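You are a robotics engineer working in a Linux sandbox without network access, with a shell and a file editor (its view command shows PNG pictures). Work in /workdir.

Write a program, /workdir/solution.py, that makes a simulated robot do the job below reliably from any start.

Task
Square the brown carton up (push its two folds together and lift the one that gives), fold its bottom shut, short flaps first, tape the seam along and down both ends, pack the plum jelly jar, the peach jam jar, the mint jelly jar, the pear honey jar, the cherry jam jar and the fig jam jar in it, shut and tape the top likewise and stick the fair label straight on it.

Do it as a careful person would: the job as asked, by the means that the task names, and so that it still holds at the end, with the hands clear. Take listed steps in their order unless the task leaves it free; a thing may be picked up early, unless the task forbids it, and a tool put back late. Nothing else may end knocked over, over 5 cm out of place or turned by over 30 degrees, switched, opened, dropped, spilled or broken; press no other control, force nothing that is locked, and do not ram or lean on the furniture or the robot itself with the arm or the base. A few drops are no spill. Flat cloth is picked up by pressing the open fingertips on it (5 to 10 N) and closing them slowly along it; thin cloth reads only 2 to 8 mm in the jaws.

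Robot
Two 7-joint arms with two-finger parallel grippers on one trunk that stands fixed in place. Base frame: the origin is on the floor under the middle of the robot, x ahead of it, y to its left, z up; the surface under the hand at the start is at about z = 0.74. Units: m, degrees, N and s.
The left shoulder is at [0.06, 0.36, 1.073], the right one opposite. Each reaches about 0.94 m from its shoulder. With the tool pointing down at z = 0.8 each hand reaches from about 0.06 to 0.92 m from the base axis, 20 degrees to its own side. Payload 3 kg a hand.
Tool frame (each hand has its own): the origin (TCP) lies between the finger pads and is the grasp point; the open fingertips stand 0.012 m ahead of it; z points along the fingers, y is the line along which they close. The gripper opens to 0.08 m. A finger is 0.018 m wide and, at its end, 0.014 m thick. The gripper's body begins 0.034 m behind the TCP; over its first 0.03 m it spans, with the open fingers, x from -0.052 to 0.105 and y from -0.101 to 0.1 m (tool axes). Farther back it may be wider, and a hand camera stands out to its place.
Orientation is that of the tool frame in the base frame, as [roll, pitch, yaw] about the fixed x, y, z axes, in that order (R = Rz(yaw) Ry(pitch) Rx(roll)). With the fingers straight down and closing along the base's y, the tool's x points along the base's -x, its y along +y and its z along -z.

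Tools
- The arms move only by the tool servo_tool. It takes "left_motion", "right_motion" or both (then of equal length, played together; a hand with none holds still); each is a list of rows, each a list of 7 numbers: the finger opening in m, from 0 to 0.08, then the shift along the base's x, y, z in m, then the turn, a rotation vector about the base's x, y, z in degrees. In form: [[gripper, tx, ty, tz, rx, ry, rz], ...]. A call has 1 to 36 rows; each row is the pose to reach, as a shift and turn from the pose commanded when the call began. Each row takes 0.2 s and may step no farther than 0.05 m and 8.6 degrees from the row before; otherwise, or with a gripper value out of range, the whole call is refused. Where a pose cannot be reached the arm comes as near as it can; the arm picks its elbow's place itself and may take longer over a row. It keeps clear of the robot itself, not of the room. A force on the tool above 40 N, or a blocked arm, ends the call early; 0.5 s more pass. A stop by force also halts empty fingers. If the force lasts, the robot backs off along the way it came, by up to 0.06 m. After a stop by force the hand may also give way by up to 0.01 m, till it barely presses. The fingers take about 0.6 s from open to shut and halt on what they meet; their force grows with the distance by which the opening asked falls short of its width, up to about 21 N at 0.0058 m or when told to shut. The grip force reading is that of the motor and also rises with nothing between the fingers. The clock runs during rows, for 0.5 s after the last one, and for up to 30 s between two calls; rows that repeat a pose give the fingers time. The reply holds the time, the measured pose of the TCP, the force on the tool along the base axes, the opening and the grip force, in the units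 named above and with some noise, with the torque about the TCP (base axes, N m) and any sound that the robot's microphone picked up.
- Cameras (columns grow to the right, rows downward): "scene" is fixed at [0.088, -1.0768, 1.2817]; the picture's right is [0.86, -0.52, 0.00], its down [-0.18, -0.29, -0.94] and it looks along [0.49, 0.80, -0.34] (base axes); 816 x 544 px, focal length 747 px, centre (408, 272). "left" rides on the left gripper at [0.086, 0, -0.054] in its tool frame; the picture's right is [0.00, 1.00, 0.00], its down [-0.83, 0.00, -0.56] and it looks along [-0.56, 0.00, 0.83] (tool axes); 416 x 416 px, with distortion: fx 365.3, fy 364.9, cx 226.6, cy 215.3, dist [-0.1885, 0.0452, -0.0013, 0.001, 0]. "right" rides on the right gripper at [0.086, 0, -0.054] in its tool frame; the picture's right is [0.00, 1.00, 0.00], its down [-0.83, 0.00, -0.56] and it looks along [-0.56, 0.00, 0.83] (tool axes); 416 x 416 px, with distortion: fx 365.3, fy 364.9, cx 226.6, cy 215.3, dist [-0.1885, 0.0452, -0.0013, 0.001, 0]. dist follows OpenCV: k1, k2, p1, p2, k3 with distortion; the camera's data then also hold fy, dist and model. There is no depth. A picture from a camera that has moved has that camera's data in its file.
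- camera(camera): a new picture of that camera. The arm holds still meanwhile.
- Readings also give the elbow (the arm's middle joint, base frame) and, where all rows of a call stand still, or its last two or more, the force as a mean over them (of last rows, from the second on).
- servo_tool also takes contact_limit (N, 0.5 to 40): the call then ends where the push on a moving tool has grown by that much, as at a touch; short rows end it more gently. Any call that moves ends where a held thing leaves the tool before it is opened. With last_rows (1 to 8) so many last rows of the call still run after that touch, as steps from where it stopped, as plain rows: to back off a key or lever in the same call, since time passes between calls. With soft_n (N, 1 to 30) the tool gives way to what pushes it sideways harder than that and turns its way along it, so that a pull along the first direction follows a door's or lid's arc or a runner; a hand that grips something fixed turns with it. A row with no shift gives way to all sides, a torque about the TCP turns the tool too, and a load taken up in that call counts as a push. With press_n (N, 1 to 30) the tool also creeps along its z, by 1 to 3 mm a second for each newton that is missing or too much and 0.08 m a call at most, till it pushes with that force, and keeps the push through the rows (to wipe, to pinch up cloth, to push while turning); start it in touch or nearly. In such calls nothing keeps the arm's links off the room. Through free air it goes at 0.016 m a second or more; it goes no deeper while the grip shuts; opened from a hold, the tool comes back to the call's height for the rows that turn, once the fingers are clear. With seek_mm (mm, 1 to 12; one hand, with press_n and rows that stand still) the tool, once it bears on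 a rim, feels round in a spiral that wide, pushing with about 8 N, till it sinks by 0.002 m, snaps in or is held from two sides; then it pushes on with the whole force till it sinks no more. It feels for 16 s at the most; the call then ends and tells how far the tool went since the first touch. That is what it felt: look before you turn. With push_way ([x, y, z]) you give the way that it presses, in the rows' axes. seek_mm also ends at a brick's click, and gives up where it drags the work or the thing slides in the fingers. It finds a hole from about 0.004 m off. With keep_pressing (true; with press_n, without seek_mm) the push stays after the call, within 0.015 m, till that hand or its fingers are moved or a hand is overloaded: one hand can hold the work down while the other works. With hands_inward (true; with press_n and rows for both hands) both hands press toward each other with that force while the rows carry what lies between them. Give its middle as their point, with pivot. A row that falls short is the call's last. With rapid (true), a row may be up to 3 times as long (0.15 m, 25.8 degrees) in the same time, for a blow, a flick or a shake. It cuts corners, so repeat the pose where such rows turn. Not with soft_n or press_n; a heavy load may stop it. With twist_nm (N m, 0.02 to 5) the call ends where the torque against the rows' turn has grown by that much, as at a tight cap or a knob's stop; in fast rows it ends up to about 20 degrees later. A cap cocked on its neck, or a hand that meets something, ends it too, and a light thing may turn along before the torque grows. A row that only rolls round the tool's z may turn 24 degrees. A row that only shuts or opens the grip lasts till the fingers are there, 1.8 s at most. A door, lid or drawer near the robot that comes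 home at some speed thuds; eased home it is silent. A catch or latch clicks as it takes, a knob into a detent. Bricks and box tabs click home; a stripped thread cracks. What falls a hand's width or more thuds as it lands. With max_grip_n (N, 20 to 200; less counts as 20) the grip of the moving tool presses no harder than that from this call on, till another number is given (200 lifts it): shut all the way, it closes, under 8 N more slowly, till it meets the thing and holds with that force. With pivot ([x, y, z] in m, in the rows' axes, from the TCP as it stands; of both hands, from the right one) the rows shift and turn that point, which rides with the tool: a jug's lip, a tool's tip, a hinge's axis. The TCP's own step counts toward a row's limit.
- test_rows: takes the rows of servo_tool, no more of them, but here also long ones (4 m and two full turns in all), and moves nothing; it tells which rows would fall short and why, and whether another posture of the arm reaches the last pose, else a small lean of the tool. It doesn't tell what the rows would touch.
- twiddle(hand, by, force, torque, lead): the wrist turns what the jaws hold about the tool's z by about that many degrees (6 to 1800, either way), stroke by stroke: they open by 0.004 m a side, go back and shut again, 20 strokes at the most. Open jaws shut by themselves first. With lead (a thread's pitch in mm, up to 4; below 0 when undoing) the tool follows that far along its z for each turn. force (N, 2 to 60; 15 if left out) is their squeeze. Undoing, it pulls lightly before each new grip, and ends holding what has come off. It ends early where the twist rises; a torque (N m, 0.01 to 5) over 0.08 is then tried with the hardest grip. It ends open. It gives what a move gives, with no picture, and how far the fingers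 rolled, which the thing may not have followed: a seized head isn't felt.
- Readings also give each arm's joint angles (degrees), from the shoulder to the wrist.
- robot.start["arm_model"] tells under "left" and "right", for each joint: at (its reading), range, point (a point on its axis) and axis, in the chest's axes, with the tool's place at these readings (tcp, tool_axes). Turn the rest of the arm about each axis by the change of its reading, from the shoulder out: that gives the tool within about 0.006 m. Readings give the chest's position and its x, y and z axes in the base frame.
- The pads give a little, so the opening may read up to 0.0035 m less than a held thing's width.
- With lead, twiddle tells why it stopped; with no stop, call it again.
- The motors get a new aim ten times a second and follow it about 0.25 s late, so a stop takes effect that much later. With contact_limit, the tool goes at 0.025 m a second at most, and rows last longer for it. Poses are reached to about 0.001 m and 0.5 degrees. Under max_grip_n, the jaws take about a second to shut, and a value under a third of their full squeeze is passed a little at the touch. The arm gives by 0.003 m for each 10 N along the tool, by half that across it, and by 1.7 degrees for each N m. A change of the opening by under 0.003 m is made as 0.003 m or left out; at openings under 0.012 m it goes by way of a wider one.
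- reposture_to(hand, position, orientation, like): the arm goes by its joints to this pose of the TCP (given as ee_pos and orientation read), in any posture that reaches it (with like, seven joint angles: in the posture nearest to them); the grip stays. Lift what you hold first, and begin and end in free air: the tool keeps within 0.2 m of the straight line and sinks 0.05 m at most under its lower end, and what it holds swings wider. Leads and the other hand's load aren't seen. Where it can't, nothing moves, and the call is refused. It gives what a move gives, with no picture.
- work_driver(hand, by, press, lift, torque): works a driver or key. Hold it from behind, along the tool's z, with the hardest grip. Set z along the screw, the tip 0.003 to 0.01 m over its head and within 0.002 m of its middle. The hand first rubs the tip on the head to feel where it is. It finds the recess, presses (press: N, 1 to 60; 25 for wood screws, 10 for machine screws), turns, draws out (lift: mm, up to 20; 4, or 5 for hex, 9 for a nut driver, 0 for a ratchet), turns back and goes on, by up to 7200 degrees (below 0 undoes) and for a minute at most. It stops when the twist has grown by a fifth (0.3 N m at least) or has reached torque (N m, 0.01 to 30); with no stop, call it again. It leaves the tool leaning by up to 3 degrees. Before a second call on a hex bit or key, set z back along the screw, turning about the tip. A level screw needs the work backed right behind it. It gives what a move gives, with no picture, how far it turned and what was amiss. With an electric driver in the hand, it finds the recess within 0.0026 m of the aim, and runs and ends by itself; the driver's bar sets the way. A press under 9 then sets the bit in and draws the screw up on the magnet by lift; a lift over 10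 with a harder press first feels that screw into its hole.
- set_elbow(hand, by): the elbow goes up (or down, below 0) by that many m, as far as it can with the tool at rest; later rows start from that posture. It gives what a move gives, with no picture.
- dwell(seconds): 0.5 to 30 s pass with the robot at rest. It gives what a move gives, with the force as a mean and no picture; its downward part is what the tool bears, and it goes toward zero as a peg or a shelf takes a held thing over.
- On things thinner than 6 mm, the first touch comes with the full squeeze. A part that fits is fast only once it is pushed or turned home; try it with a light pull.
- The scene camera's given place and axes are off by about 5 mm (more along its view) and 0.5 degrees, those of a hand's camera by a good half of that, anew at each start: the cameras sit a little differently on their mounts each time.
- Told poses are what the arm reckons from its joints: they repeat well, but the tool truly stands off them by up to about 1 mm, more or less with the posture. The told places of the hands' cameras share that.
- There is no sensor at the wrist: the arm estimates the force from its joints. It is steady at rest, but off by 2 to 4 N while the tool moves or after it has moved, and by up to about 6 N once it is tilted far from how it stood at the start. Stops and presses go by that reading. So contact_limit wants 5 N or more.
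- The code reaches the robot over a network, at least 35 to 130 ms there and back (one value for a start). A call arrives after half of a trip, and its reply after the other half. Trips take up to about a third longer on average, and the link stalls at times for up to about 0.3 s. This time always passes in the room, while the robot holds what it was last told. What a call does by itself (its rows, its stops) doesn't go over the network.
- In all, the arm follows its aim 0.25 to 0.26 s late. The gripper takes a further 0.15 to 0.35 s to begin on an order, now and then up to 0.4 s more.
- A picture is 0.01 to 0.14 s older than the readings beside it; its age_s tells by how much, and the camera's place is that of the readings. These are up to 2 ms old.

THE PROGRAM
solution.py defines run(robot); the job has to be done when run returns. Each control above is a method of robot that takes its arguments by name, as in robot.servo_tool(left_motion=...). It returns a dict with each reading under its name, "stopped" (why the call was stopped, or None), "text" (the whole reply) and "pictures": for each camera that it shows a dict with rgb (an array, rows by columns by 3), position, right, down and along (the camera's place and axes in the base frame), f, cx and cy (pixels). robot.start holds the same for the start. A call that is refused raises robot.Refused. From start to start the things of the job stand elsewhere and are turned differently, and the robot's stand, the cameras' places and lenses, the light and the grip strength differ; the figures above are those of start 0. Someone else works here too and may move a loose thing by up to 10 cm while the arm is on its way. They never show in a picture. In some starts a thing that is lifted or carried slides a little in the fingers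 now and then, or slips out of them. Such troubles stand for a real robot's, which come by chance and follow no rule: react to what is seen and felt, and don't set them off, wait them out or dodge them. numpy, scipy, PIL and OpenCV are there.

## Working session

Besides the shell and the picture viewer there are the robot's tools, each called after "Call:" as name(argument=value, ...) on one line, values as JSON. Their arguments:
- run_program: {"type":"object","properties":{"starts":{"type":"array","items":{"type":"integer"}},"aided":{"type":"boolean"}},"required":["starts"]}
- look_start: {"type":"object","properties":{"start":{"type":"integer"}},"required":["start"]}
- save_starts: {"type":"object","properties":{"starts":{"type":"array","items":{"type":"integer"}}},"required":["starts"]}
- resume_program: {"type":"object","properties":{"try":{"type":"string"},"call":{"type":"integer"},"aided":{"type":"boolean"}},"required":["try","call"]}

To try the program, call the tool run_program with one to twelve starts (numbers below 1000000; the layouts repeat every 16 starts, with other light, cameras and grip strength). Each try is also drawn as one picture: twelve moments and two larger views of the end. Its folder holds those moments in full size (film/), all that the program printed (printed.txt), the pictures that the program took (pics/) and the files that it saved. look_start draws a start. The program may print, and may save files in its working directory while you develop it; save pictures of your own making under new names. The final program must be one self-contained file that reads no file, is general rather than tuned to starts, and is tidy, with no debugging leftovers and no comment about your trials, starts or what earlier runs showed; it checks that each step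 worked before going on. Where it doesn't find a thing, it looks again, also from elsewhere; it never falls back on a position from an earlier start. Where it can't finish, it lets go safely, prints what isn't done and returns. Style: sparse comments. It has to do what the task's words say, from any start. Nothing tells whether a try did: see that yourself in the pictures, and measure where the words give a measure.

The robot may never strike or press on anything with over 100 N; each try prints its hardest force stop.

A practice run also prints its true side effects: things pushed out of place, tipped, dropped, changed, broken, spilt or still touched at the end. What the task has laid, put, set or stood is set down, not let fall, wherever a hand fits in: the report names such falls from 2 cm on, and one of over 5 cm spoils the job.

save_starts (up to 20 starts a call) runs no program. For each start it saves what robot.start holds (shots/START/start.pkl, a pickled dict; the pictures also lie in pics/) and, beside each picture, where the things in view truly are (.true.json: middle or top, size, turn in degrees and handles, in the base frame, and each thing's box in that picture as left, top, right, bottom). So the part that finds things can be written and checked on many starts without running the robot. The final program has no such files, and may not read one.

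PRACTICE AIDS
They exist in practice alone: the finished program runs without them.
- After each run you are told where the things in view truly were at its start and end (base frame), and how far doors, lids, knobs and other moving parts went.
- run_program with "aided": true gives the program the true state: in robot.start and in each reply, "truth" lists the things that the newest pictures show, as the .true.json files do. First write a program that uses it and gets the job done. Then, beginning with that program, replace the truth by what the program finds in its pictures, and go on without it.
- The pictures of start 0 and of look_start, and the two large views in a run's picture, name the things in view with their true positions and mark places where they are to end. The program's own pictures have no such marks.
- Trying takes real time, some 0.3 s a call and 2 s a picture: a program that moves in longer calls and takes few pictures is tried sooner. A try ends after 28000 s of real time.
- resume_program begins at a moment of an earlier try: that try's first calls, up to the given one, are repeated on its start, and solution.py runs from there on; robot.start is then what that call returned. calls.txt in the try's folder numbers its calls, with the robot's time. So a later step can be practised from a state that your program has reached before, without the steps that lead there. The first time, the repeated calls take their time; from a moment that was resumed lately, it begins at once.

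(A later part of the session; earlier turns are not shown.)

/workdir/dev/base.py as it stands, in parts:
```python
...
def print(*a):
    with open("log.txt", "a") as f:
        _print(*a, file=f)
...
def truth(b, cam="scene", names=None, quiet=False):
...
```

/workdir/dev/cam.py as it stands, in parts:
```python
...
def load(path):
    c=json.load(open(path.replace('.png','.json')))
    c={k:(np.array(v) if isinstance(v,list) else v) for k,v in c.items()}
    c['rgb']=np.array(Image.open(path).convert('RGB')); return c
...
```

```bash
cd /workdir && cat dev/steps.py && cat dev/gunh.py && cat dev/e1.py
```

```text
TABLE = 0.74
SIDE = {"left": 1, "right": -1}
TIP = vec(0.009, 0, 0.012)
def at(E, R, g=None, tip=TIP): return (np.asarray(E, float) - R @ tip, R, g)
def lean_out(s, a): return tool(vec(0, -s * sind(a), -cosd(a)), -s * Y)
def things(b):
    T = {}
    for cam in ("left", "right", "scene"):
        for t in b.r.camera(camera=cam).get("truth", []): T[t["name"].replace("brown carton ", "").replace("brown ", "")] = t
    return T
def trs(b, cam='scene'):
    r = b.r.camera(camera=cam)
    T = {t["name"].replace("brown carton ", "").replace("brown ", ""): t for t in r.get("truth", [])}
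    c = T.get("carton"); i = T.get("inside")
    print("    TR", c and (c["centre"], c["yaw"], c["tilt"]), i and (i['top'], i['yaw']), " ".join("".join(w[0] for w in n.split()) + ":%.1f" % t["now"] for n, t in sorted(T.items()) if "now" in t))
    return T
def park(b):
    J = [vec(*t["centre"]) for t in b.r.start["truth"] if "jar" in t["name"]]
    todo = {h: sorted([j for j in J if (j[1] > -0.1) == (h == "left")], key=lambda j: j[0]) for h in HANDS}
    spots = {"left": [(0.76, 0.52), (0.68, 0.52), (0.60, 0.52)], "right": [(0.745, -0.72), (0.67, -0.72), (0.595, -0.72)]}
    for k in range(3):
        P = {}
        for h in HANDS:
            j = todo[h][k]; rest = todo[h][k + 1:]
            def clear(a):
                d = turn(Z, a) @ Y
                return min([np.linalg.norm((j + s * 0.044 * d - o)[:2]) for s in (1, -1) for o in rest] + [0.05]) - abs(a) * 1e-5
            a = max((0, 30, -30, 60, -60, 90, -90), key=clear)
            far = np.linalg.norm(j[:2] - vec(0.06, 0.36 * SIDE[h]))
            tilt = float(np.clip((far - 0.76) * 220, 0, 28))
            P[h] = (vec(j[0], j[1], 0.794), turn(Z, a) @ turn(Y, -tilt) @ DOWN, vec(*spots[h][k], 0.7945), turn(Y, -tilt) @ DOWN)
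        def run(f, **kw): return both(b, f(*P["left"]), f(*P["right"]), **kw)
        run(lambda p, R, q, S: [(p + 0.07 * Z, R, 0.074)], step=0.05, deg=8.5)
        run(lambda p, R, q, S: [(p,)], step=0.025)
        run(lambda p, R, q, S: [(p, R, 0.0)]); show(b, 'jar')
        run(lambda p, R, q, S: [(p + 0.1 * Z,), (q + 0.1 * Z, S), (q + 0.02 * Z,)], step=0.05, deg=8.5); show(b, 'carried')
        run(lambda p, R, q, S: [(q,)], step=0.01)
        run(lambda p, R, q, S: [(q, S, 0.074)])
        run(lambda p, R, q, S: [(q + 0.08 * Z,)])
def drag(b, c, goal):
    yaw = c['yaw'] + 90
    m = np.array(c['centre']) + turn(Z, yaw) @ vec(0, -0.0725, 0); m[2] = 0.785
    b.go('right', (m + 0.08 * Z, turn(Z, yaw) @ DOWN, 0.08), (m,))
    b.go('right', (m - 0.0235 * Z,), step=0.01)
    b.go('right', (vec(goal[0], goal[1] - 0.0725, 0.7615), DOWN), step=0.015)
    b.go('right', (vec(goal[0], goal[1] - 0.0725, 0.80), DOWN))
def open_folds(b, c):
    RL, RR = lean_out(1, 6), lean_out(-1, 12)
    EL, ER = vec(c[0], c[1] + 0.105, 0.7425), vec(c[0], c[1] - 0.25, 0.746)
    both(b, [at(EL + vec(0, 0.01, 0.1), RL, 0.04)], [at(ER + vec(0, -0.01, 0.1), RR, 0.04)])
    both(b, [at(EL + 0.005 * Y, RL)], [at(ER - 0.005 * Y, RR)], step=0.02)
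    both(b, [at(EL - 0.005 * Y, RL)], [at(ER + 0.005 * Y, RR)], step=0.003); show(b, 'in'); tr(b)
    def arc(a): return ER + 0.0075 * Y + 0.145 * vec(0, cosd(1) - cosd(a), sind(a) - sind(1))
    for a, l in ((6, 6), (12, 6), (20, 10), (30, 20), (40, 28), (50, 36), (60, 44)):
        both(b, [at(EL - 0.0075 * Y + 0.00004 * l * Z, lean_out(1, l))], [at(arc(a), RR)], step=0.006, deg=4); show(b, 'a%d' % a); tr(b)
    b.go('right', *[at(arc(a) - 0.0004 * (60 - a) * Y, RR) for a in (50, 40, 30, 20)], step=0.015)
    both(b, [at(EL + vec(0, 0.02, 0.01), lean_out(1, 44)), at(EL + vec(0, 0.04, 0.15), lean_out(1, 20))], [at(arc(20) - 0.03 * Y, RR)])
def wall_tip(c, a):
    e, m = vec(0, -cosd(a), sind(a)), vec(0, -sind(a), -cosd(a))
    d = -e if a > 78 else vec(0, sind(12), -cosd(12))
    return vec(c[0], c[1] - 0.105, 0.7435) + 0.145 * e + 0.0035 * m + 0.015 * d
def press_flap(b, c):
    R = turn(Y, -58) @ DOWN
    E = vec(c[0] - 0.0455 - 0.074 + 0.007, c[1] - 0.03, 0.7435)
    b.go('left', at(E + vec(-0.06, 0.15, 0.15), turn(Y, -20) @ DOWN, 0.07), at(E + vec(-0.04, 0, 0.03), R), at(E + vec(0, 0, 0.005), R))
    b.go('left', at(E - 0.007 * Z, R), step=0.004); show(b, 'press', ['left'])
def push_over(b, c, a0, a1, hold=0):
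    RR = lean_out(-1, 12)
    b.go('right', at(wall_tip(c, a0) - 0.01 * Y, RR))
    for a in list(range(int(a0) + 15, int(a1) - 5, 15)) + [a1]:
        ok = b.go('right', *[at(wall_tip(c, k), RR) for k in (a - 10, a - 5, a)]); show(b, 'o%d' % a); tr(b)
        if not ok: return
    if hold: b.last = b.r.dwell(seconds=hold); show(b, 'held')
    b.go('right', *[at(wall_tip(c, k), RR) for k in np.arange(a1, max(a0 - 5, a1 - 80), -5)]); tr(b)
INNER = vec(-0.009, 0, 0.012)
def squeezer(c, u, s, psi, half, g=0.06, phi=40):
    f = np.cross(u, Z); n = s * u
    d = -Z * cosd(psi) + f * sind(psi)
    R = tool(cosd(phi) * d - sind(phi) * n, cosd(phi) * n + sind(phi) * d)
    return at(c + n * half, R, g, INNER)
def roll(b, c0, u0, h0, c1, u1, grip, psi0=50, half=0.1085, squeeze=0.004, lift=0.13, watch=True):
    """c0: middle of the box, grip: offset (forward, up) of the contact from it."""
    def pose(s, c, u, k, h):
        f = np.cross(u, Z); o = turn(u, 90 * k) @ (grip[0] * f + grip[1] * Z)
        return squeezer(c + o, u, s, psi0 - 90 * k, h)
    def run(steps, **kw): return both(b, [pose(1, *a) for a in steps], [pose(-1, *a) for a in steps], **kw)
    run([(c0 + 0.08 * Z, u0, 0, half + 0.04), (c0, u0, 0, half + 0.015)]); show(b, 'near')
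    run([(c0, u0, 0, half - squeeze)], step=0.006); show(b, 'squeeze')
    if watch: trs(b)
    top = vec(c0[0], c0[1], TABLE + lift)
    end = vec(c1[0], c1[1], TABLE + lift)
    run([(top, u0, 0, half - squeeze)] + [(top + (end - top) * k, unit(u0 + (u1 - u0) * k), k, half - squeeze) for k in np.linspace(0, 1, 16)[1:]], step=0.02); show(b, 'rolled')
    if watch: trs(b)
    run([(c1, u1, 1, half - squeeze)], step=0.008); show(b, 'down')
    run([(c1, u1, 1, half + 0.02)], step=0.008)
    run([(c1 + 0.1 * Z, u1, 0.65, half + 0.06)])
def pinch(hinge, B, N, phi, r=0.055, sy=1, g=None):
    d = B*cosd(phi)+N*sind(phi); m = N*cosd(phi)-B*sind(phi)
    z=-d; y=sy*m
    return (hinge+r*d, np.column_stack([np.cross(y,z),y,z]), g)
def repost(b, h, p, R, like=None):
    kw = {"like": [float(v) for v in like]} if like is not None else {}
    b.last = b.r.reposture_to(hand=h, position=[float(v) for v in p], orientation=[float(v) for v in Rot.from_matrix(R).as_euler("xyz", degrees=True)], **kw)
    b.cmd[h] = b.pose(h)
def watch(b, h, eye, target, up=Z):
    b.go(h, cam_pose(np.asarray(eye, float), target, up), step=0.05, deg=8.5)
class Box:
    def __init__(s, c, yaw, zh):
        s.c = vec(c[0], c[1], 0); s.l = turn(Z, yaw) @ X; s.n = turn(Z, yaw) @ Y; s.zh = zh; s.yaw = yaw
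    def P(s, l, n, z): return s.c + l * s.l + n * s.n + (s.zh + z) * Z
    def flap(s, o, a, r, off=0.0):
        long = abs(o @ s.n) > 0.5
        H = s.P(0, 0, 0 if long else -0.004) + o * (0.0745 if long else 0.107)
        return H + r * (Z * cosd(a) - o * sind(a)) + off * (o * cosd(a) + Z * sind(a))
def lean(o, a, cam=1): return tool(-Z * cosd(a) - o * sind(a), cam * o)
def rest_on(E, R, m, g, half=0.009):
    """Tool pose whose fingertip edge nearest to a face of normal m touches it at E."""
    k = np.clip(-(R[:, 0] @ m) * 6, -1, 1)
    return (E - R @ vec(half * k, 0, 0.012), R, g)
def allflaps(b):
    T = {}
    for cam in ("scene", "left", "right"):
        for t in b.r.camera(camera=cam).get("truth", []): T[t["name"].replace("brown carton ", "").replace("brown ", "")] = t
    c = T.get("carton")
    print("    ALL", c and (c["centre"], c["yaw"], c["tilt"]), " ".join("".join(w[0] for w in n.split()) + ":%.1f" % t["now"] for n, t in sorted(T.items()) if "now" in t))
    return T
def one_finger(E, R, m, side, g=0.08):
    """One fingertip (on the side 'side' of the hand) touches a face of normal m at E."""
    sy = np.sign(R[:, 1] @ side)
    kx = np.clip(-(R[:, 0] @ m) * 6, -1, 1); ky = np.clip(-(R[:, 1] @ m) * 6, -1, 1)
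    return (E - R @ vec(0.009 * kx, sy * (g / 2 + 0.007) + 0.007 * ky, 0.012), R, g)
def up(P, h): return (P[0] + h * Z,) + tuple(P[1:])
def short_pose(B, h, a, r, gap=0.0, la=14):
    s = SIDE[h]; o = -s * B.l; m = o * cosd(a) + Z * sind(a)
    return one_finger(B.flap(o, a, r, 0.00175 + gap), lean(s * B.n, la), m, -o)
def long_pose(B, h, a, gap=0.0, r=0.056, g=0.05):
    s = SIDE[h]; o = s * B.n; m = o * cosd(a) + Z * sind(a)
    la = float(np.interp(a, (-70, -20, 40, 90), (45, 22, 20, 24)))
    R = lean(o, la)
    edge = B.flap(o, a, 0.074, 0.0035) + 0.018 * R[:, 2] + gap * R[:, 0]
    face = B.flap(o, a, r, 0.00175 + gap)
    k = float(np.clip((a + la + 10) / 10, 0, 1))
    P = rest_on(edge + k * (face - edge), R, m if k else R[:, 0], g)
    return P
def touch(E, R, m, g, side=None):
    """Pose whose fingertips (or the one on 'side') lie against a face of normal m at E."""
    y = 0.0 if side is None else np.sign(R[:, 1] @ side) * (g / 2 + 0.007)
    s = 0.009 * abs(R[:, 0] @ m) + (0.007 if side is not None else g / 2 + 0.014) * abs(R[:, 1] @ m)
    return (E + s * m - R @ vec(0, y, 0.012), R, g)
def short_pose(B, h, a, r, gap=0.0, la=10, tilt=8):
    s = SIDE[h]; o = -s * B.l; m = o * cosd(a) + Z * sind(a)
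    return touch(B.flap(o, a, r, 0.00175 + gap), turn(np.cross(Z, o), tilt) @ lean(s * B.n, la), m, 0.08, -o)
def long_pose(B, h, a, gap=0.0, r=0.054, g=0.06, la=24):
    s = SIDE[h]; o = s * B.n; m = o * cosd(a) + Z * sind(a)
    return touch(B.flap(o, a, r, 0.00175 + gap), lean(o, la), m, g)
def box_from(b, zh):
    T = allflaps(b); c = T["carton"]; w = next(T[k]["now"] if k != "back wall" else 180 - T[k]["now"] for k in ("left wall", "right wall", "back wall") if k in T)
    yaw = c["yaw"]
    return Box(vec(*c["centre"]) + 0.0743 * (turn(Z, yaw + w) @ X), yaw + (w - 90) * 0.3, zh)
def fold_short(b, B, top=130, hold=8):
    def run(f, **kw): return both(b, f('left'), f('right'), **kw)
    def P(h, a, gap=0): return short_pose(B, h, a, float(np.interp(a, (0, 50, 90, 130), (0.052, 0.042, 0.028, 0.026))), gap, tilt=float(np.interp(a, (0, 60), (-4, 8))))
    run(lambda h: [up(P(h, 0, 0.01), 0.04)]); show(b, 'above')
    run(lambda h: [P(h, 0, 0.01)])
    a0 = 0
    for a in (30, 60, 90, 105, 120, 128, 136):
        if a > top: break
        run(lambda h: [P(h, k) for k in np.linspace(a0, a, 4)[1:]], step=0.015); show(b, 'a%d' % a); tr(b); a0 = a
        if max(np.linalg.norm(b.force(h)) for h in HANDS) > 16: break
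    b.last = b.r.dwell(seconds=hold); show(b, 'held'); tr(b)
    run(lambda h: [up(P(h, k), z) for k, z in ((a0 - 20, 0), (a0 - 45, 0), (a0 - 50, 0.01), (a0 - 50, 0.11))]); allflaps(b)
def fold_long(b, B):
    def run(f, **kw): return both(b, f('left'), f('right'), **kw)
    run(lambda h: [up(long_pose(B, h, 0, 0.01), 0.06), long_pose(B, h, 0, 0.01)]); show(b, 'long')
    a0 = 0
    for a in (10, 20, 30, 45, 60, 75, 88):
        ok = run(lambda h: [long_pose(B, h, k) for k in np.linspace(a0, a, 4)[1:]], step=0.015); show(b, 'a%d' % a); tr(b); a0 = a
        if not ok or max(np.linalg.norm(b.force(h)) for h in HANDS) > 20: break
    allflaps(b)

def take_gun(b, g):
    G = turn(Z, g['yaw']); o = vec(*g['centre']) - G @ vec(0.068, 0.015, 0)
    p = o + G @ vec(0.033, 0, 0); p[2] = 0.764
    b.go('right', (p + 0.12 * Z, G @ DOWN, 0.036), (p + 0.03 * Z,), step=0.05, deg=8.5); b.go('right', (p,), step=0.015)
    b.go('right', (None, None, 0.0)); showt(b, 'grip')
    b.go('right', (p + 0.25 * Z,), step=0.03); showt(b, 'lifted')
    return p, G
def roller(B, l, z, beta): return gun(B.P(l, 0, z), -B.l, beta)
def astride(B, l, z, la=20, g=0.05): return touch(B.P(l, 0, z), lean(-B.l, la), Z, g)
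def beside(B, l, z, la=38, g=0.07): return touch(B.P(l, 0.056, z), lean(B.n, la), Z, g)
def put_gun(b, c=(0.729, -0.516), yaw=-7):
    G = turn(Z, yaw); p = vec(c[0], c[1], 0) - G @ vec(0.068 - 0.033, 0.015, 0); p[2] = 0.765
    R = G @ turn(Y, -16) @ DOWN
    b.go('right', (p + 0.25 * Z, R), (p + 0.03 * Z,), step=0.04, deg=7); showt(b, 'over')
    b.go('right', (p,), step=0.005); showt(b, 'down')
    b.go('right', (None, None, 0.036)); b.go('right', (p + 0.12 * Z,), step=0.02); showt(b, 'free')
def flip_pose(B, h, th, c, half, sgn=1, g=0.08, l0=25, l1=18):
    """th: 0..180 about n; c: point between the fingertips of both hands."""
    s = SIDE[h]; o = s * B.n
    lam = (l0 if th < 90 else l1) * cosd(th)
    R = turn(B.n, sgn * th) @ tool(-o * cosd(lam) - Z * sind(lam), -Z)
    return touch(c + o * half, R, o, g)
def flip2(b, B, goal):
    def run(f, **kw): return both(b, f('left'), f('right'), **kw)
    c = vec(B.c[0], B.c[1], 0.84); W = 0.0763
    for h, q in (('left', [14, 52, 2, 84, 75, 66, -131]), ('right', [-7, 38, 7, 109, 78, 63, -143])):
        b.go(h, (None, None, 0.08))
        repost(b, h, *flip_pose(B, h, 0, c + 0.14 * Z, W + 0.07)[:2], like=q)
    show(b, 'ready')
    run(lambda h: [flip_pose(B, h, 0, c + 0.01 * Z, W + 0.06), flip_pose(B, h, 0, c, W + 0.008)], step=0.03); show(b, 'near')
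    S = W - 0.004
    run(lambda h: [flip_pose(B, h, 0, c, S)], step=0.003); show(b, 'squeeze'); tr(b)
    run(lambda h: [flip_pose(B, h, 0, c + 0.07 * Z, S)], step=0.015); show(b, 'lift'); tr(b)
    for a in (0, 60, 120):
        run(lambda h: [flip_pose(B, h, k, c + 0.07 * Z, S) for k in np.linspace(a, a + 60, 11)[1:]]); show(b, 'roll%d' % (a + 60)); trs(b)
    e = vec(goal.c[0], goal.c[1], 0.807)
    run(lambda h: [flip_pose(goal, h, 180, e + 0.015 * Z, S)], step=0.015); show(b, 'low'); trs(b)
    run(lambda h: [flip_pose(goal, h, 180, e - 0.001 * Z, S)], step=0.004); show(b, 'down')
    run(lambda h: [flip_pose(goal, h, 180, e, W + 0.05)], step=0.01)
    run(lambda h: [flip_pose(goal, h, 180, e + 0.15 * Z, W + 0.08)]); allflaps(b)
def splay_pose(B, o, a, R, gap=0.0, r=0.054, g=0.06, side=None):
    m = -(o * cosd(a) + Z * sind(a))
    return touch(B.flap(o, a, r, -0.00175 - gap), R, m, g, side)
def splay(b, B, kind, top=-118, hold=6):
    def run(f, **kw):
        if not both(b, f('left'), f('right'), **kw): raise RuntimeError('stopped')
    def P(h, a, gap=0.0):
        s = SIDE[h]
        if kind == 'long': return splay_pose(B, s * B.n, a, lean(s * B.n, 10), gap + 0.004 * (a > -5))
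        R = lean(s * B.n, 12) if s > 0 else turn(B.n, float(np.interp(a, (-45, 0), (-12, -3)))) @ lean(-B.n, 12)
        return splay_pose(B, -s * B.l, a, R, gap, 0.05, 0.06 if s > 0 else 0.036, s * B.l)
    run(lambda h: [up(P(h, 0, 0.008), 0.06)], step=0.05, deg=8.5); show(b, kind)
    run(lambda h: [P(h, 0, 0.008)], step=0.02)
    a0 = 0
    for a in (-30, -60, -90, top):
        run(lambda h: [P(h, k) for k in np.linspace(a0, a, 5)[1:]], step=0.015); show(b, 'a%d' % a); tr(b); a0 = a
    b.last = b.r.dwell(seconds=hold)
    run(lambda h: [P(h, k) for k in np.linspace(top, -55, 7)[1:]] + [up(P(h, -55), 0.11)]); trs(b)
def pack(b, B, h, jar, l, n, cam):
    j = vec(jar[0], jar[1], 0.802); x = turn(Z, cam) @ B.l
    R = tool(-Z, x); floor = 0.7437 if l == 0 else 0.7477
    p = B.P(l, n, 0); p[2] = floor + 0.062
    b.go(h, (j + 0.15 * Z, DOWN, 0.074), (j + 0.03 * Z,), step=0.05, deg=8.5); b.go(h, (j,), step=0.015)
    b.go(h, (None, None, 0.0)); show(b, 'jar', [h]); w = b.opening(h)
    hi = p.copy(); hi[2] = 0.955
    b.go(h, (j + 0.153 * Z,), (hi, R), step=0.045, deg=8); show(b, 'over', [h])
    b.go(h, (p + 0.02 * Z,), step=0.02); show(b, 'in', [h]); tr(b)
    b.go(h, (p,), step=0.005); show(b, 'down', [h]); tr(b)
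    b.go(h, (None, None, w + 0.007), (None,), (None,)); show(b, 'open', [h]); tr(b)
    b.go(h, (p + 0.03 * Z,), step=0.01); b.go(h, (hi,))
    T = things(b); c = T['carton']
    print('   jars', [(k.split()[0], np.round([(vec(*t['centre']) - B.c) @ B.l, (vec(*t['centre']) - B.c) @ B.n, t['centre'][2]], 4).tolist(), t['tilt']) for k, t in T.items() if 'jar' in k and abs(t['centre'][1] + 0.09) < 0.2], c['centre'], c['yaw'])
def pull_pose(B, h, a, gap=0.0, n=0.0, la=5, g=0.08):
    s = SIDE[h]; o = -s * B.l; R = lean(s * B.n, la)
    if s < 0: R = turn(B.n, float(np.interp(a, (-60, 20), (-6, 0)))) @ R
    if a < 0: return touch(B.flap(o, a, 0.074, 0.00175) + 0.013 * R[:, 2] + gap * o + s * n * B.n, R, o, g, o)
    return touch(B.flap(o, a, 0.061, 0.00175 + gap) + s * n * B.n, R, o * cosd(a) + Z * sind(a), g, o)
def pull_short(b, B, h, hold=7):
    P = lambda a, gap=0.0: pull_pose(B, h, a, gap)
    b.go(h, up(P(-63, 0.012), 0.09), step=0.05, deg=8.5); b.go(h, P(-63, 0.012), step=0.02); show(b, 'beside', [h])
    a0 = -63
    for a in (-40, -20, 0, 30, 60, 90, 100):
        b.go(h, *[P(k) for k in np.linspace(a0, a, 4)[1:]], step=0.015); show(b, 'a%d' % a, [h]); tr(b); a0 = a
    b.last = b.r.dwell(seconds=hold); show(b, 'held', [h]); tr(b)
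    b.go(h, *[P(k) for k in (85, 70, 55, 40)], up(P(40), 0.08)); trs(b)
def long_pull(B, h, a, gap=0.0, la=24, g=0.06):
    o = SIDE[h] * B.n; R = lean(o, la)
    if a < -la: return touch(B.flap(o, a, 0.074, 0.00175) + 0.016 * R[:, 2] + gap * R[:, 0], R, R[:, 0], g)
    return touch(B.flap(o, a, 0.058, 0.00175 + gap), R, o * cosd(a) + Z * sind(a), g)
def close_top(b, B):
    def P(h, a, gap=0.0): return pull_pose(B, h, a, gap, 0.048, 15, 0.08 if h == 'left' else 0.045)
    def run(f, **kw): return both(b, f('left'), f('right'), **kw)
    run(lambda h: [up(P(h, -63, 0.012), 0.12)], step=0.05, deg=8.5); run(lambda h: [P(h, -63, 0.012)], step=0.02); show(b, 'beside')
    for a0, a in ((-63, -20), (-20, 10), (10, 40)):
        run(lambda h: [P(h, k) for k in np.linspace(a0, a, 5)[1:]], step=0.015); show(b, 'a%d' % a); tr(b)
    b.go('right', *[P('right', k) for k in np.linspace(40, 97, 7)[1:]]); show(b, 'far'); tr(b)
    b.go('left', *[P('left', k) for k in np.linspace(40, 98, 7)[1:]]); show(b, 'near'); tr(b)
    p, R, g = P('right', 97)
    b.go('right', (p + 0.03 * Z - 0.012 * B.n,), (p + 0.09 * Z - 0.08 * B.n,), up(long_pull(B, 'right', -67, 0.014), 0.08), long_pull(B, 'right', -67, 0.014)); show(b, 'long'); trs(b)
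    for a0, a in ((-67, -24), (-24, 10), (10, 40), (40, 65)):
        b.go('right', *[long_pull(B, 'right', k) for k in np.linspace(a0, a, 5)[1:]], step=0.015); show(b, 'a%d' % a); tr(b)
    p = b.cmd['left'][0]
    b.go('left', (p + 0.03 * Z + 0.012 * B.n,), (p + 0.09 * Z + 0.08 * B.n,), up(long_pull(B, 'left', -67, 0.014), 0.08), long_pull(B, 'left', -67, 0.014)); trs(b)
    b.go('right', *[long_pull(B, 'right', k) for k in (75, 85, 90)], long_pull(B, 'right', 90, -0.002), step=0.015); show(b, 'shut'); tr(b)
    for a0, a in ((-67, -24), (-24, 10), (10, 50), (50, 88)):
        b.go('left', *[long_pull(B, 'left', k, la=24 if k < 40 else 24 + (k - 40) * 0.15) for k in np.linspace(a0, a, 5)[1:]], step=0.015); show(b, 'a%d' % a); tr(b)
    b.last = b.r.dwell(seconds=6); show(b, 'held'); tr(b)
    run(lambda h: [long_pull(B, h, k, la=31 if h == 'left' else 24) for k in (75, 60, 45)] + [up(long_pull(B, h, 45, 0.02), 0.06)]); allflaps(b)
TOP=0.0018; END=0.1088; RR=0.012
def clamp_pose(B, a, press=0.0, l=-0.072, la=12, r=0.056):
    e = B.flap(B.n, a, r, 0.00175) - B.P(0, 0, 0)
    return touch(B.P(l, 0, e[2] - press), lean(-B.l, la), Z, float(np.clip(2 * (e @ B.n), 0.03, 0.08)))
def clamp(b, B):
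    b.go('left', up(clamp_pose(B, 36), 0.07), up(clamp_pose(B, 36), 0.008), step=0.04, deg=8); show(b, 'above', ['left'])
    for a in (48, 60, 75, 90):
        b.go('left', clamp_pose(B, a), step=0.005); show(b, 'a%d' % a, ['left']); tr(b)
    b.go('left', clamp_pose(B, 90, 0.006), step=0.004); show(b, 'pressed', ['left']); tr(b)
def take_gun(b, g):
    G = turn(Z, g['yaw']); o = vec(*g['centre']) - G @ vec(0.068, 0.015, 0)
    p = o + G @ vec(0.033, 0, 0); p[2] = 0.764; R = G @ turn(Y, -15.5) @ DOWN
    b.go('right', (p + 0.12 * Z, R, 0.04), (p + 0.03 * Z,), step=0.05, deg=8.5); showt(b, 'above'); b.go('right', (p,), step=0.01); showt(b, 'at')
    b.go('right', (None, None, 0.0)); showt(b, 'grip')
    b.go('right', (p + 0.25 * Z,), step=0.03); showt(b, 'lifted')
def tape(b, B):
    r = RR; be = 14
    b.go('right', roller(B, END + 0.03, 0.09, be), step=0.04, deg=7); showt(b, 'ready'); show(b, 'q', ['right'])
    b.go('right', roller(B, END + r + 0.008, 0.0, be), roller(B, END + r + 0.005, -0.044, be), step=0.02); showt(b, 'near')
    for pen in (0.002, 0.005, 0.008, 0.011, 0.014):
        b.go('right', roller(B, END + r - pen, -0.044, be), step=0.005); showt(b, 'in%.0f' % (pen * 1000))
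        if 'rip' in b.last['text']: break
    b.go('right', roller(B, END + r - pen - 0.003, -0.006, be + 2), step=0.005); showt(b, 'up'); tr(b)
    b.go('right', roller(B, END + r - 0.002, -0.004, be), roller(B, END + r - 0.002, TOP + r + 0.006, be), roller(B, 0.096, TOP + r + 0.006, 5), step=0.005, deg=4); showt(b, 'over')
    b.go('right', roller(B, 0.096, TOP + r - 0.003, 5), step=0.003); showt(b, 'press'); tr(b)
    b.go('right', roller(B, 0.05, TOP + r - 0.003, 0), step=0.008); showt(b, 'top'); tr(b)
    if b.opening('right') > 0.024: return
    p = b.cmd['left'][0]
    b.go('left', (p + 0.03 * Z,), up(beside(B, 0.0, TOP), 0.03), beside(B, 0.0, TOP + 0.004)); b.go('left', beside(B, 0.0, TOP - 0.007), step=0.004); show(b, 'hold', ['left'])
    b.go('right', *[roller(B, l, TOP + r - 0.003, be) for l, be in ((0.0, 0), (-0.05, 5), (-0.09, 15), (-0.105, 20))], step=0.008, deg=3); showt(b, 'top')
    b.go('right', roller(B, -0.106, TOP + r + 0.005, 22), roller(B, -END - r - 0.008, TOP + r + 0.002, 45), roller(B, -END - r - 0.008, -0.008, 76), step=0.008, deg=5); showt(b, 'clear'); show(b, 'q', ['right'])
    for pen in (-0.002, 0.001, 0.004, 0.007):
        b.go('right', roller(B, -END - r + pen, -0.008, 76), step=0.004); showt(b, 'in%.0f' % (pen * 1000))
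        if 'rip' in b.last['text']: break
    b.go('right', roller(B, -END - r + pen + 0.003, -0.047, 76), step=0.004); showt(b, 'down'); tr(b)
    b.go('right', roller(B, -END - r, -0.047, 60), roller(B, -END - r, -0.055, 40), deg=4); showt(b, 'tilt')
    for pen in (0.002, 0.004, 0.006, 0.008, 0.010):
        if 'snap' in b.last['text']: break
        b.go('right', roller(B, -END - r + pen, -0.055, 40)); showt(b, 'cut%.0f' % (pen * 1000))
    b.go('right', roller(B, -END - r - 0.03, -0.055, 40), step=0.01); showt(b, 'off')
    b.go('right', roller(B, -END - r - 0.03, 0.05, 30), step=0.03); showt(b, 'up')
    b.go('right', (vec(0.5, -0.40, 1.1),), step=0.03); showt(b, 'away')
    b.go('left', up(beside(B, 0.0, TOP), 0.05), up(beside(B, 0.0, TOP), 0.15))
ROLLER_G = vec(0.208, -0.034, 0.0)
GRIP_G = vec(0.033, 0.0, -0.004)
def gunR(t, beta):
    gx = -(Z*cosd(beta) + t*sind(beta)); gz = np.cross(Z, t)
    return np.column_stack([gx, np.cross(gz, gx), gz])
def gun(c, t, beta):
    G = gunR(t, beta)
    return (np.asarray(c, float) + G @ (GRIP_G - ROLLER_G), G @ turn(Y, -16) @ DOWN)
def showt(b, tag, h='right'):
    L = b.last
    g = [t for t in L.get('truth', []) if 'gun' in t['name']]
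    p, R = b.pose(h); pc, Rc = b.cmd[h]
    print(tag, 'dp', np.round((p-pc)*1000,1), 'dR', np.round(Rot.from_matrix(R@Rc.T).as_rotvec(degrees=True),1), 'F', L[h+'_ft_force'], 'T', L[h+'_ft_torque'], 'op', L[h+'_opening'], L[h+'_finger_force'], g and (np.round(R.T@(vec(*g[0]['centre'])-p),4), g[0]['yaw'], g[0]['tilt']))
def run(robot):
    b = Bot(robot)
    b.go('right',(vec(0.80,-0.13,1.0),turn(Y,-30)@DOWN),(vec(0.88,-0.10,0.90),turn(Y,-25)@DOWN)); b.look('right')
    b.go('right',(vec(0.6,-0.4,1.05),DOWN))
    c=vec(0.89,0.277,0.815); u=turn(Z,24)@X; v=np.cross(Z,u)
    watch(b,'left',c-0.15*u+0.12*Z,c-0.02*u); b.look('left')
    watch(b,'left',c-0.12*u+0.12*v+0.06*Z,c-0.03*u); b.look('left')
    watch(b,'left',c-0.07*u+0.17*v+0.03*Z,c-0.03*u); b.look('left')
    T=things(b); print(T['fair label'],T['label feeder'])
```

```bash
cd /workdir && ls runs/052_start0/pics | tail; cat runs/052_start0/log.txt | tail -20; python - <<'E'
import json
for s in range(10):
    T=json.load(open(f'runs/014_start{s}/truth.json'))
    if s==0: print(type(T), list(T)[:40] if isinstance(T,dict) else len(T))
    if isinstance(T,dict):
        for k,t in T.items():
            if 'label' in k or 'leaflet' in k or s==0: print(s,k,t)
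E
```

```text
471_right.json
471_right.png
475_left.json
475_left.png
   TEXT the left wrist leant on something, up to 154 N
   TEXT hardest press of base, trunk or arm so far: 72 N
   TEXT stopped in row 7 (left hand): the arm was blocked; the commanded pose is now the measured one
<class 'dict'> ['brown carton', 'plum jelly jar', 'brown carton inside', 'peach jam jar', 'mint jelly jar', 'pear honey jar', 'cherry jam jar', 'fig jam jar', 'fair label', 'brown carton right bottom flap', 'brown carton back bottom flap', 'brown carton left bottom flap', 'brown carton right wall', 'brown carton left wall', 'brown carton back wall', 'label feeder', 'red tape gun']
0 brown carton {'name': 'brown carton', 'centre': [0.719, 0.002, 0.742], 'size': [0.21, 0.091, 0.004], 'yaw': -93.0, 'tilt': 0, 'foot_top_z': [0.74, 0.743]}
0 plum jelly jar {'name': 'plum jelly jar', 'centre': [0.672, 0.185, 0.772], 'size': [0.052, 0.052, 0.065], 'yaw': -42.0, 'tilt': 0, 'foot_top_z': [0.74, 0.805]}
0 brown carton inside {'name': 'brown carton inside', 'top': [0.679, 0.004, 0.816], 'size': [0.198, 0.133], 'yaw': -93.0}
0 peach jam jar {'name': 'peach jam jar', 'centre': [0.768, 0.168, 0.772], 'size': [0.052, 0.052, 0.065], 'yaw': -33.0, 'tilt': 0, 'foot_top_z': [0.74, 0.805]}
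0 mint jelly jar {'name': 'mint jelly jar', 'centre': [0.875, 0.124, 0.772], 'size': [0.052, 0.052, 0.065], 'yaw': -79.0, 'tilt': 0, 'foot_top_z': [0.74, 0.805]}
0 pear honey jar {'name': 'pear honey jar', 'centre': [0.666, -0.368, 0.772], 'size': [0.052, 0.052, 0.065], 'yaw': -82.0, 'tilt': 0, 'foot_top_z': [0.74, 0.805]}
0 cherry jam jar {'name': 'cherry jam jar', 'centre': [0.765, -0.307, 0.772], 'size': [0.052, 0.052, 0.065], 'yaw': -82.0, 'tilt': 0, 'foot_top_z': [0.74, 0.805]}
0 fig jam jar {'name': 'fig jam jar', 'centre': [0.758, -0.384, 0.772], 'size': [0.052, 0.052, 0.065], 'yaw': -98.0, 'tilt': 0, 'foot_top_z': [0.74, 0.805]}
0 fair label {'name': 'fair label', 'centre': [0.89, 0.277, 0.815], 'size': [0.076, 0.1, 0.0], 'yaw': -66.0, 'tilt': 0, 'foot_top_z': [0.814, 0.816]}
0 brown carton right bottom flap {'name': 'brown carton right bottom flap', 'centre': [0.632, -0.171, 0.744], 'handles': [[0.605, -0.147, 0.743]], 'moves': 'turns', 'axis': [0.05, 1.0, -0.03], 'pivot': [0.669, -0.173, 0.744], 'now': -0.0, 'shut_open': [90.0, 0.0]}
0 brown carton back bottom flap {'name': 'brown carton back bottom flap', 'centre': [0.63, -0.139, 0.751], 'handles': [[0.599, -0.171, 0.751]], 'moves': 'turns', 'axis': [-0.05, -1.0, 0.0], 'pivot': [0.666, -0.14, 0.751], 'now': 0.0, 'shut_open': [90.0, 0.0]}
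0 brown carton left bottom flap {'name': 'brown carton left bottom flap', 'centre': [0.642, 0.039, 0.748], 'handles': [[0.612, 0.017, 0.749]], 'moves': 'turns', 'axis': [-0.05, -1.0, 0.03], 'pivot': [0.679, 0.037, 0.748], 'now': 0.0, 'shut_open': [90.0, 0.0]}
0 brown carton right wall {'name': 'brown carton right wall', 'centre': [0.711, -0.175, 0.744], 'moves': 'turns', 'axis': [-1.0, 0.05, 0.0], 'pivot': [0.714, -0.103, 0.743], 'now': 2.0, 'shut_open': [90.0, 0.0]}
0 brown carton left wall {'name': 'brown carton left wall', 'centre': [0.72, 0.035, 0.748], 'moves': 'turns', 'axis': [-1.0, 0.05, 0.0], 'pivot': [0.717, -0.038, 0.749], 'now': 2.0, 'shut_open': [90.0, 0.0]}
0 brown carton back wall {'name': 'brown carton back wall', 'centre': [0.712, -0.142, 0.751], 'moves': 'turns', 'axis': [-1.0, 0.05, 0.0], 'pivot': [0.707, -0.247, 0.749], 'now': 178.0, 'shut_open': [90.0, 0.0]}
0 label feeder {'name': 'label feeder', 'centre': [0.92, 0.29, 0.777], 'size': [0.12, 0.118, 0.075], 'yaw': -66.0, 'tilt': 0, 'foot_top_z': [0.74, 0.815]}
0 red tape gun {'name': 'red tape gun', 'centre': [0.729, -0.516, 0.769], 'size': [0.307, 0.125, 0.058], 'yaw': -7.0, 'tilt': 0, 'foot_top_z': [0.74, 0.798], 'handles': [[0.634, -0.522, 0.769]]}
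1 fair label {'name': 'fair label', 'centre': [0.645, 0.315, 0.815], 'size': [0.076, 0.1, 0.0], 'yaw': -107.0, 'tilt': 0, 'foot_top_z': [0.814, 0.816]}
1 label feeder {'name': 'label feeder', 'centre': [0.677, 0.305, 0.777], 'size': [0.12, 0.118, 0.075], 'yaw': -107.0, 'tilt': 0, 'foot_top_z': [0.74, 0.815]}
2 fair label {'name': 'fair label', 'centre': [0.7, 0.273, 0.815], 'size': [0.076, 0.1, 0.0], 'yaw': -69.0, 'tilt': 0, 'foot_top_z': [0.814, 0.816]}
2 label feeder {'name': 'label feeder', 'centre': [0.731, 0.285, 0.777], 'size': [0.12, 0.118, 0.075], 'yaw': -69.0, 'tilt': 0, 'foot_top_z': [0.74, 0.815]}
3 fair label {'name': 'fair label', 'centre': [0.773, 0.3, 0.815], 'size': [0.076, 0.1, 0.0], 'yaw': -62.0, 'tilt': 0, 'foot_top_z': [0.814, 0.816]}
3 label feeder {'name': 'label feeder', 'centre': [0.802, 0.315, 0.777], 'size': [0.12, 0.118, 0.075], 'yaw': -62.0, 'tilt': 0, 'foot_top_z': [0.74, 0.815]}
4 fair label {'name': 'fair label', 'centre': [0.774, 0.278, 0.815], 'size': [0.076, 0.1, 0.0], 'yaw': -71.0, 'tilt': 0, 'foot_top_z': [0.814, 0.816]}
4 label feeder {'name': 'label feeder', 'centre': [0.805, 0.289, 0.777], 'size': [0.12, 0.118, 0.075], 'yaw': -71.0, 'tilt': 0, 'foot_top_z': [0.74, 0.815]}
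5 fair label {'name': 'fair label', 'centre': [0.878, 0.289, 0.815], 'size': [0.076, 0.1, 0.0], 'yaw': -111.0, 'tilt': 0, 'foot_top_z': [0.814, 0.816]}
5 label feeder {'name': 'label feeder', 'centre': [0.909, 0.277, 0.777], 'size': [0.12, 0.118, 0.075], 'yaw': -111.0, 'tilt': 0, 'foot_top_z': [0.74, 0.815]}
6 fair label {'name': 'fair label', 'centre': [0.795, 0.29, 0.815], 'size': [0.076, 0.1, 0.0], 'yaw': -72.0, 'tilt': 0, 'foot_top_z': [0.814, 0.816]}
6 label feeder {'name': 'label feeder', 'centre': [0.827, 0.3, 0.777], 'size': [0.12, 0.118, 0.075], 'yaw': -72.0, 'tilt': 0, 'foot_top_z': [0.74, 0.815]}
7 fair label {'name': 'fair label', 'centre': [0.809, 0.292, 0.815], 'size': [0.076, 0.1, 0.0], 'yaw': -66.0, 'tilt': 0, 'foot_top_z': [0.814, 0.816]}
7 label feeder {'name': 'label feeder', 'centre': [0.839, 0.305, 0.777], 'size': [0.12, 0.118, 0.075], 'yaw': -66.0, 'tilt': 0, 'foot_top_z': [0.74, 0.815]}
8 fair label {'name': 'fair label', 'centre': [0.762, 0.269, 0.815], 'size': [0.076, 0.1, 0.0], 'yaw': -70.0, 'tilt': 0, 'foot_top_z': [0.814, 0.816]}
8 label feeder {'name': 'label feeder', 'centre': [0.793, 0.281, 0.777], 'size': [0.12, 0.118, 0.075], 'yaw': -70.0, 'tilt': 0, 'foot_top_z': [0.74, 0.815]}
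9 fair label {'name': 'fair label', 'centre': [0.778, 0.27, 0.815], 'size': [0.076, 0.1, 0.0], 'yaw': -90.0, 'tilt': 0, 'foot_top_z': [0.814, 0.816]}
9 label feeder {'name': 'label feeder', 'centre': [0.811, 0.27, 0.777], 'size': [0.12, 0.118, 0.075], 'yaw': -90.0, 'tilt': 0, 'foot_top_z': [0.74, 0.815]}
```

```bash
cd /workdir && cat dev/cam.py dev/kin.py dev/feas.py dev/mock.py dev/mont.py; cat runs/019_start0/solution.py | sed -n '/^def run/,$p'; cat runs/043_start0/solution.py | sed -n '/^def run/,$p'
```

```text
import json, numpy as np, cv2
from PIL import Image
def load(path):
    c=json.load(open(path.replace('.png','.json')))
    c={k:(np.array(v) if isinstance(v,list) else v) for k,v in c.items()}
    c['rgb']=np.array(Image.open(path).convert('RGB')); return c
def KD(c):
    return np.array([[c['f'],0,c['cx']],[0,c.get('fy',c['f']),c['cy']],[0,0,1.]]),np.array(c.get('dist',np.zeros(5)),float)
def axes(c): return np.array([c['right'],c['down'],c['along']])
def proj(c,P):
    P=np.atleast_2d(P); q=(P-c['position'])@axes(c).T
    K,D=KD(c); uv,_=cv2.projectPoints(q.reshape(-1,1,3),np.zeros(3),np.zeros(3),K,D); return uv.reshape(-1,2)
def ray(c,uv):
    K,D=KD(c); n=cv2.undistortPointsIter(np.array(uv,float).reshape(-1,1,2),K,D,None,None,(3,30,1e-9)).reshape(-1,2)
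    d=np.c_[n,np.ones(len(n))]@axes(c); return d/np.linalg.norm(d,axis=1)[:,None]
def onz(c,uv,z):
    d=ray(c,uv); return c['position']+d*((z-c['position'][2])/d[:,2])[:,None]
def tri(obs):
    A=np.zeros((3,3));b=np.zeros(3)
    for c,uv in obs:
        d=ray(c,uv)[0];M=np.eye(3)-np.outer(d,d);A+=M;b+=M@c['position']
    p=np.linalg.solve(A,b); return p,[np.round(proj(c,p)[0]-uv,1) for c,uv in obs]
def ortho(c,o,u,v,urange,vrange,res=0.0005,grid=0.01):
    us=np.arange(*urange,res);vs=np.arange(*vrange,res)[::-1]
    U,V=np.meshgrid(us,vs);P=o+U[...,None]*u+V[...,None]*v
    uv=proj(c,P.reshape(-1,3)).reshape(*U.shape,2).astype(np.float32)
    im=cv2.remap(c['rgb'],uv[...,0],uv[...,1],cv2.INTER_CUBIC)
    if grid:
        ov=im.copy()
        for g in np.arange(np.ceil(urange[0]/grid),urange[1]/grid):
            x=int(round((g*grid-urange[0])/res));cv2.line(ov,(x,0),(x,len(vs)),(0,255,255),1)
            if g%2==0: cv2.putText(im,f'{g*grid*1000:.0f}',(x+1,10),0,0.35,(255,255,0),1);cv2.putText(ov,f'{g*grid*1000:.0f}',(x+1,10),0,0.35,(255,255,0),1)
        for g in np.arange(np.ceil(vrange[0]/grid),vrange[1]/grid):
            y=len(vs)-1-int(round((g*grid-vrange[0])/res));cv2.line(ov,(0,y),(len(us),y),(0,255,255),1)
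            if g%2==0: cv2.putText(im,f'{g*grid*1000:.0f}',(1,y-1),0,0.35,(255,255,0),1);cv2.putText(ov,f'{g*grid*1000:.0f}',(1,y-1),0,0.35,(255,255,0),1)
        im=cv2.addWeighted(im,0.75,ov,0.25,0)
    return im
import numpy as np, pickle, math
from scipy.spatial.transform import Rotation as Rot
S=pickle.load(open('/workdir/shots/0/start.pkl','rb'))
CH=np.array(S['chest position'])
def rod(a,t):
    K=np.array([[0,-a[2],a[1]],[a[2],0,-a[0]],[-a[1],a[0],0]])
    return np.eye(3)+math.sin(t)*K+(1-math.cos(t))*K@K
class Arm:
    def __init__(s,h):
        m=S['arm_model'][h]; s.at=np.array(m['at']); s.rng=np.array(m['range']); s.pt=np.array(m['point'])+CH
        s.ax=np.array(m['axis']); s.ax/=np.linalg.norm(s.ax,axis=1)[:,None]; s.tcp=np.array(m['tcp'])+CH; s.R=Rot.from_matrix(np.array(m['tool_axes']).T).as_matrix()
    def fk(s,q,full=False):
        R=np.eye(3);t=np.zeros(3);P=[];A=[]
        for i in range(7):
            P.append(R@s.pt[i]+t);A.append(R@s.ax[i])
            Ri=rod(s.ax[i],math.radians(q[i]-s.at[i]))
            t=t+R@(s.pt[i]-Ri@s.pt[i]);R=R@Ri
        p=R@s.tcp+t;Rt=R@s.R
        return (p,Rt,np.array(P),np.array(A)) if full else (p,Rt)
    def ik(s,p,R,q0=None,it=100,margin=4,centre=0.0):
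        q=np.array(s.at if q0 is None else q0,float)
        lo,hi=s.rng[:,0]+margin,s.rng[:,1]-margin
        lo[3]=28
        for _ in range(it):
            pp,RR,P,A=s.fk(q,True)
            e=np.r_[p-pp,0.2*Rot.from_matrix(R@RR.T).as_rotvec()]
            if np.linalg.norm(e)<1e-4: break
            J=np.vstack([np.cross(A,pp-P).T,0.2*A.T])
            w=np.ones(7)
            for k in range(3):
                Jw=J*w
                dq=w*(Jw.T@np.linalg.solve(Jw@Jw.T+1e-4*np.eye(6),e))
                bad=((q<=lo+1e-6)&(dq<0))|((q>=hi-1e-6)&(dq>0))
                if not bad.any(): break
                w[bad]=0
            dq=np.degrees(dq); dq*=min(1,15/max(1e-9,np.abs(dq).max()))
            q=np.clip(q+dq,lo,hi)
        return q,np.linalg.norm(e)
    def best(s,p,R,n=25,seed=0):
        rs=np.random.RandomState(seed);out=[]
        for k in range(n):
            q0=s.at+rs.randn(7)*np.array([30,20,40,20,70,40,90])*(k>0)
            q,e=s.ik(p,R,np.clip(q0,s.rng[:,0]+5,s.rng[:,1]-5))
            if e<5e-4: out.append((min((q-s.rng[:,0]).min(),(s.rng[:,1]-q).min()),q))
        out.sort(key=lambda a:-a[0]); return out
ARM={h:Arm(h) for h in ('left','right')}
import sys; sys.path.insert(0,'/workdir/dev')
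exec(open('/workdir/dev/base.py').read().replace('def print(*a)','def print_(*a)')); exec(open('/workdir/dev/gunh.py').read())
from kin import *
def margin(A,q):
    m=np.minimum(q-A.rng[:,0],A.rng[:,1]-q); m[3]=min(q[3]-25,A.rng[3,1]-q[3]); return m
def improve(A,q,p,R,n=12):
    for _ in range(n):
        pp,RR,P,Ax=A.fk(q,True); J=np.vstack([np.cross(Ax,pp-P).T,Ax.T]); v=np.linalg.svd(J)[2][-1]
        def cost(q): return np.sum(np.exp(-margin(A,q)/12))
        c=min((0,4,-4),key=lambda s:cost(q+s*v))
        if c==0: break
        q2,e=A.ik(p,R,q+c*v,margin=0)
        if e>5e-4: break
        q=q2
    return q
def track(h,poses,q=None):
    A=ARM[h]; worst=(999,); qs=[]
    if q is None: q=A.at.copy()
    p0,R0=A.fk(q)
    for k,w in enumerate(poses):
        p,R=w[:2]; n=max(1,int(angle_between(R,R0)/15),int(np.linalg.norm(p-p0)/0.08)); rv=Rot.from_matrix(R@R0.T).as_rotvec()
        for i in range(1,n+1):
            pi,Ri=p0+(p-p0)*i/n,Rot.from_rotvec(rv*i/n).as_matrix()@R0
            q,e=A.ik(pi,Ri,q,margin=0); q=improve(A,q,pi,Ri,30 if i==n else 3) if e<5e-4 else q
        m=margin(A,q); s=m.min() if e<5e-4 else -1000*e
        if s<worst[0]: worst=(round(s),int(m.argmin())+1,k)
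        qs.append(q.round()); p0,R0=p,R
    return worst,qs
"""Smoke test: runs solution.py against a robot that follows every row exactly (no physics)."""
import sys, os, pickle, json, runpy, numpy as np, tempfile
from scipy.spatial.transform import Rotation as Rot
S=pickle.load(open('/workdir/shots/0/start.pkl','rb'))
TRUTH=json.load(open('/workdir/runs/014_start0/truth.json')); TRUTH=list(TRUTH.values()) if isinstance(TRUTH,dict) else TRUTH
class Refused(Exception): pass
class Robot:
    Refused=Refused
    def __init__(s):
        s.start=dict(S,truth=TRUTH); s.st=dict(s.start); s.n=0
    def rep(s,dt=0):
        s.n+=1; s.st=dict(s.st,time=s.st['time']+dt,text='',stopped=None); return s.st
    def servo_tool(s,left_motion=None,right_motion=None,**kw):
        s.st=dict(s.st)
        for h,m in (('left',left_motion),('right',right_motion)):
            if m is None: continue
            assert 1<=len(m)<=36; n=len(m); p=np.zeros(7)
            for r in m:
                r=np.array(r); assert 0<=r[0]<=0.08, r
                assert np.linalg.norm(r[1:4]-p[1:4])<=0.0501*(3 if kw.get('rapid') else 1),(h,'step',r,p)
                assert np.degrees((Rot.from_rotvec(r[4:],degrees=True)*Rot.from_rotvec(p[4:],degrees=True).inv()).magnitude())<=8.61,(h,'turn'); p=r
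            s.st[h+'_ee_pos']=list(np.round(np.array(s.st[h+'_ee_pos'])+p[1:4],4)); s.st[h+'_opening']=p[0]
            s.st[h+'_orientation']=list((Rot.from_rotvec(p[4:],degrees=True)*Rot.from_euler('xyz',s.st[h+'_orientation'],degrees=True)).as_euler('xyz',degrees=True))
        return s.rep(0.2*n+0.6)
    def reposture_to(s,hand,position,orientation,like=None):
        s.st=dict(s.st); s.st[hand+'_ee_pos']=position; s.st[hand+'_orientation']=orientation; return s.rep(4)
    def dwell(s,seconds): return s.rep(seconds)
    def set_elbow(s,hand,by): return s.rep(1)
    def camera(s,camera): return dict(pictures={camera:S['pictures'][camera]},truth=TRUTH,text='')
os.chdir(tempfile.mkdtemp()); r=Robot(); runpy.run_path('/workdir/solution.py')['run'](r); print('mock ok: calls',r.n,'time',round(r.st['time']))
import sys, glob, os
from PIL import Image, ImageDraw
def mont(files,out,cols=3,scale=1.0):
    ims=[Image.open(f).convert('RGB') for f in files]
    w=max(i.width for i in ims); h=max(i.height for i in ims)
    w=int(w*scale);h=int(h*scale)
    rows=(len(ims)+cols-1)//cols
    M=Image.new('RGB',(w*min(cols,len(ims)),h*rows))
    for k,(i,f) in enumerate(zip(ims,files)):
        s=min(w/i.width,h/i.height)
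        i=i.resize((int(i.width*s),int(i.height*s)),Image.LANCZOS)
        ImageDraw.Draw(i).text((3,3),os.path.basename(f),fill=(255,255,0))
        M.paste(i,((k%cols)*w,(k//cols)*h))
    M.save(out)
if __name__=='__main__':
    mont(sys.argv[4:],sys.argv[1],int(sys.argv[2]),float(sys.argv[3]))
def run(robot):
    b = Bot(robot)
    p,R=b.pose('left'); q,S=b.pose('right')
    both(b,[(p+vec(-0.03,0,0.01),),(p+vec(-0.08,0.1,0.1),),(vec(0.50,0.22,0.95),turn(Y,-30)@DOWN)],[(q+vec(0,-0.03,0.06),),(vec(0.60,-0.40,1.05),DOWN)]); show(b,'back')
    N0=Z; B0=turn(Z,2)@-X
    H0=vec(0.703,0.002,0.890)+0.0455*B0
    P0=pinch(H0,B0,N0,8,g=0.06)
    repost(b,'left',P0[0]-0.08*P0[1][:,2],P0[1],[67,31,-25,121,-125,51,74]); show(b,'rep')
    b.go('left',P0); show(b,'at',['left'])
    b.go('left',(None,None,0.0)); show(b,'grip',['left']); trs(b)
    b.go('left',(P0[0]+0.10*Z,),step=0.02); show(b,'lift',['left']); trs(b)
    N1=turn(Z,-15)@Y
    c=vec(0.69,-0.04,0.905)
    P1=pinch(c+0.074*N1,Z,N1,12)
    b.go('left',(P1[0]+0.04*Z,P1[1]),step=0.02,deg=5); show(b,'turned',['left']); trs(b)
    b.go('left',P1,step=0.008); show(b,'down',['left']); trs(b)
    b.go('left',pinch(c+0.074*N1,Z,N1,0),deg=3); show(b,'straight',['left']); trs(b)
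    b.go('left',(None,None,0.05)); trs(b)
    b.go('left',(b.cmd['left'][0]+0.08*Z,)); trs(b)
    watch(b,'right',vec(0.50,-0.33,1.12),c-0.04*Z); trs(b,'right')
    b.last=robot.dwell(seconds=1)
def run(robot):
    b = Bot(robot)
    B=Box((0.662,-0.078), -16.0, 0.905); W=0.0763
    goal=Box((0.69,-0.09), -10.0, 0.838)
    def run(f, **kw): return both(b, f('left'), f('right'), **kw)
    def P(B,h,th,c,half): return flip_pose(B,h,th,c,half,l0=9,l1=9)
    c=vec(0.662,-0.078,0.85); S=W-0.004
    run(lambda h:[P(B,h,0,c,W+0.01)]); show(b,'near')
    run(lambda h:[P(B,h,0,c,S)],step=0.003); show(b,'sq'); tr(b)
    run(lambda h:[P(B,h,0,c+0.06*Z,S)],step=0.015); show(b,'lift'); tr(b)
    for a in (0, 60, 120):
        run(lambda h: [P(B, h, k, c + 0.06 * Z, S) for k in np.linspace(a, a + 60, 11)[1:]]); show(b, 'roll%d' % (a + 60)); trs(b)
    e = vec(goal.c[0], goal.c[1], 0.74+0.9068-0.85)
    run(lambda h: [P(goal, h, 180, e + 0.1 * Z, S)], step=0.015); show(b, 'mid'); trs(b)
    run(lambda h: [P(goal, h, 180, e + 0.015 * Z, S)], step=0.015); show(b, 'low'); trs(b)
    run(lambda h: [P(goal, h, 180, e - 0.001 * Z, S)], step=0.004); show(b, 'down'); trs(b)
    run(lambda h: [P(goal, h, 180, e, W + 0.03)], step=0.01)
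    run(lambda h: [P(goal, h, 180, e + 0.15 * Z, W + 0.06)]); allflaps(b)
    robot.dwell(seconds=0.5)
```

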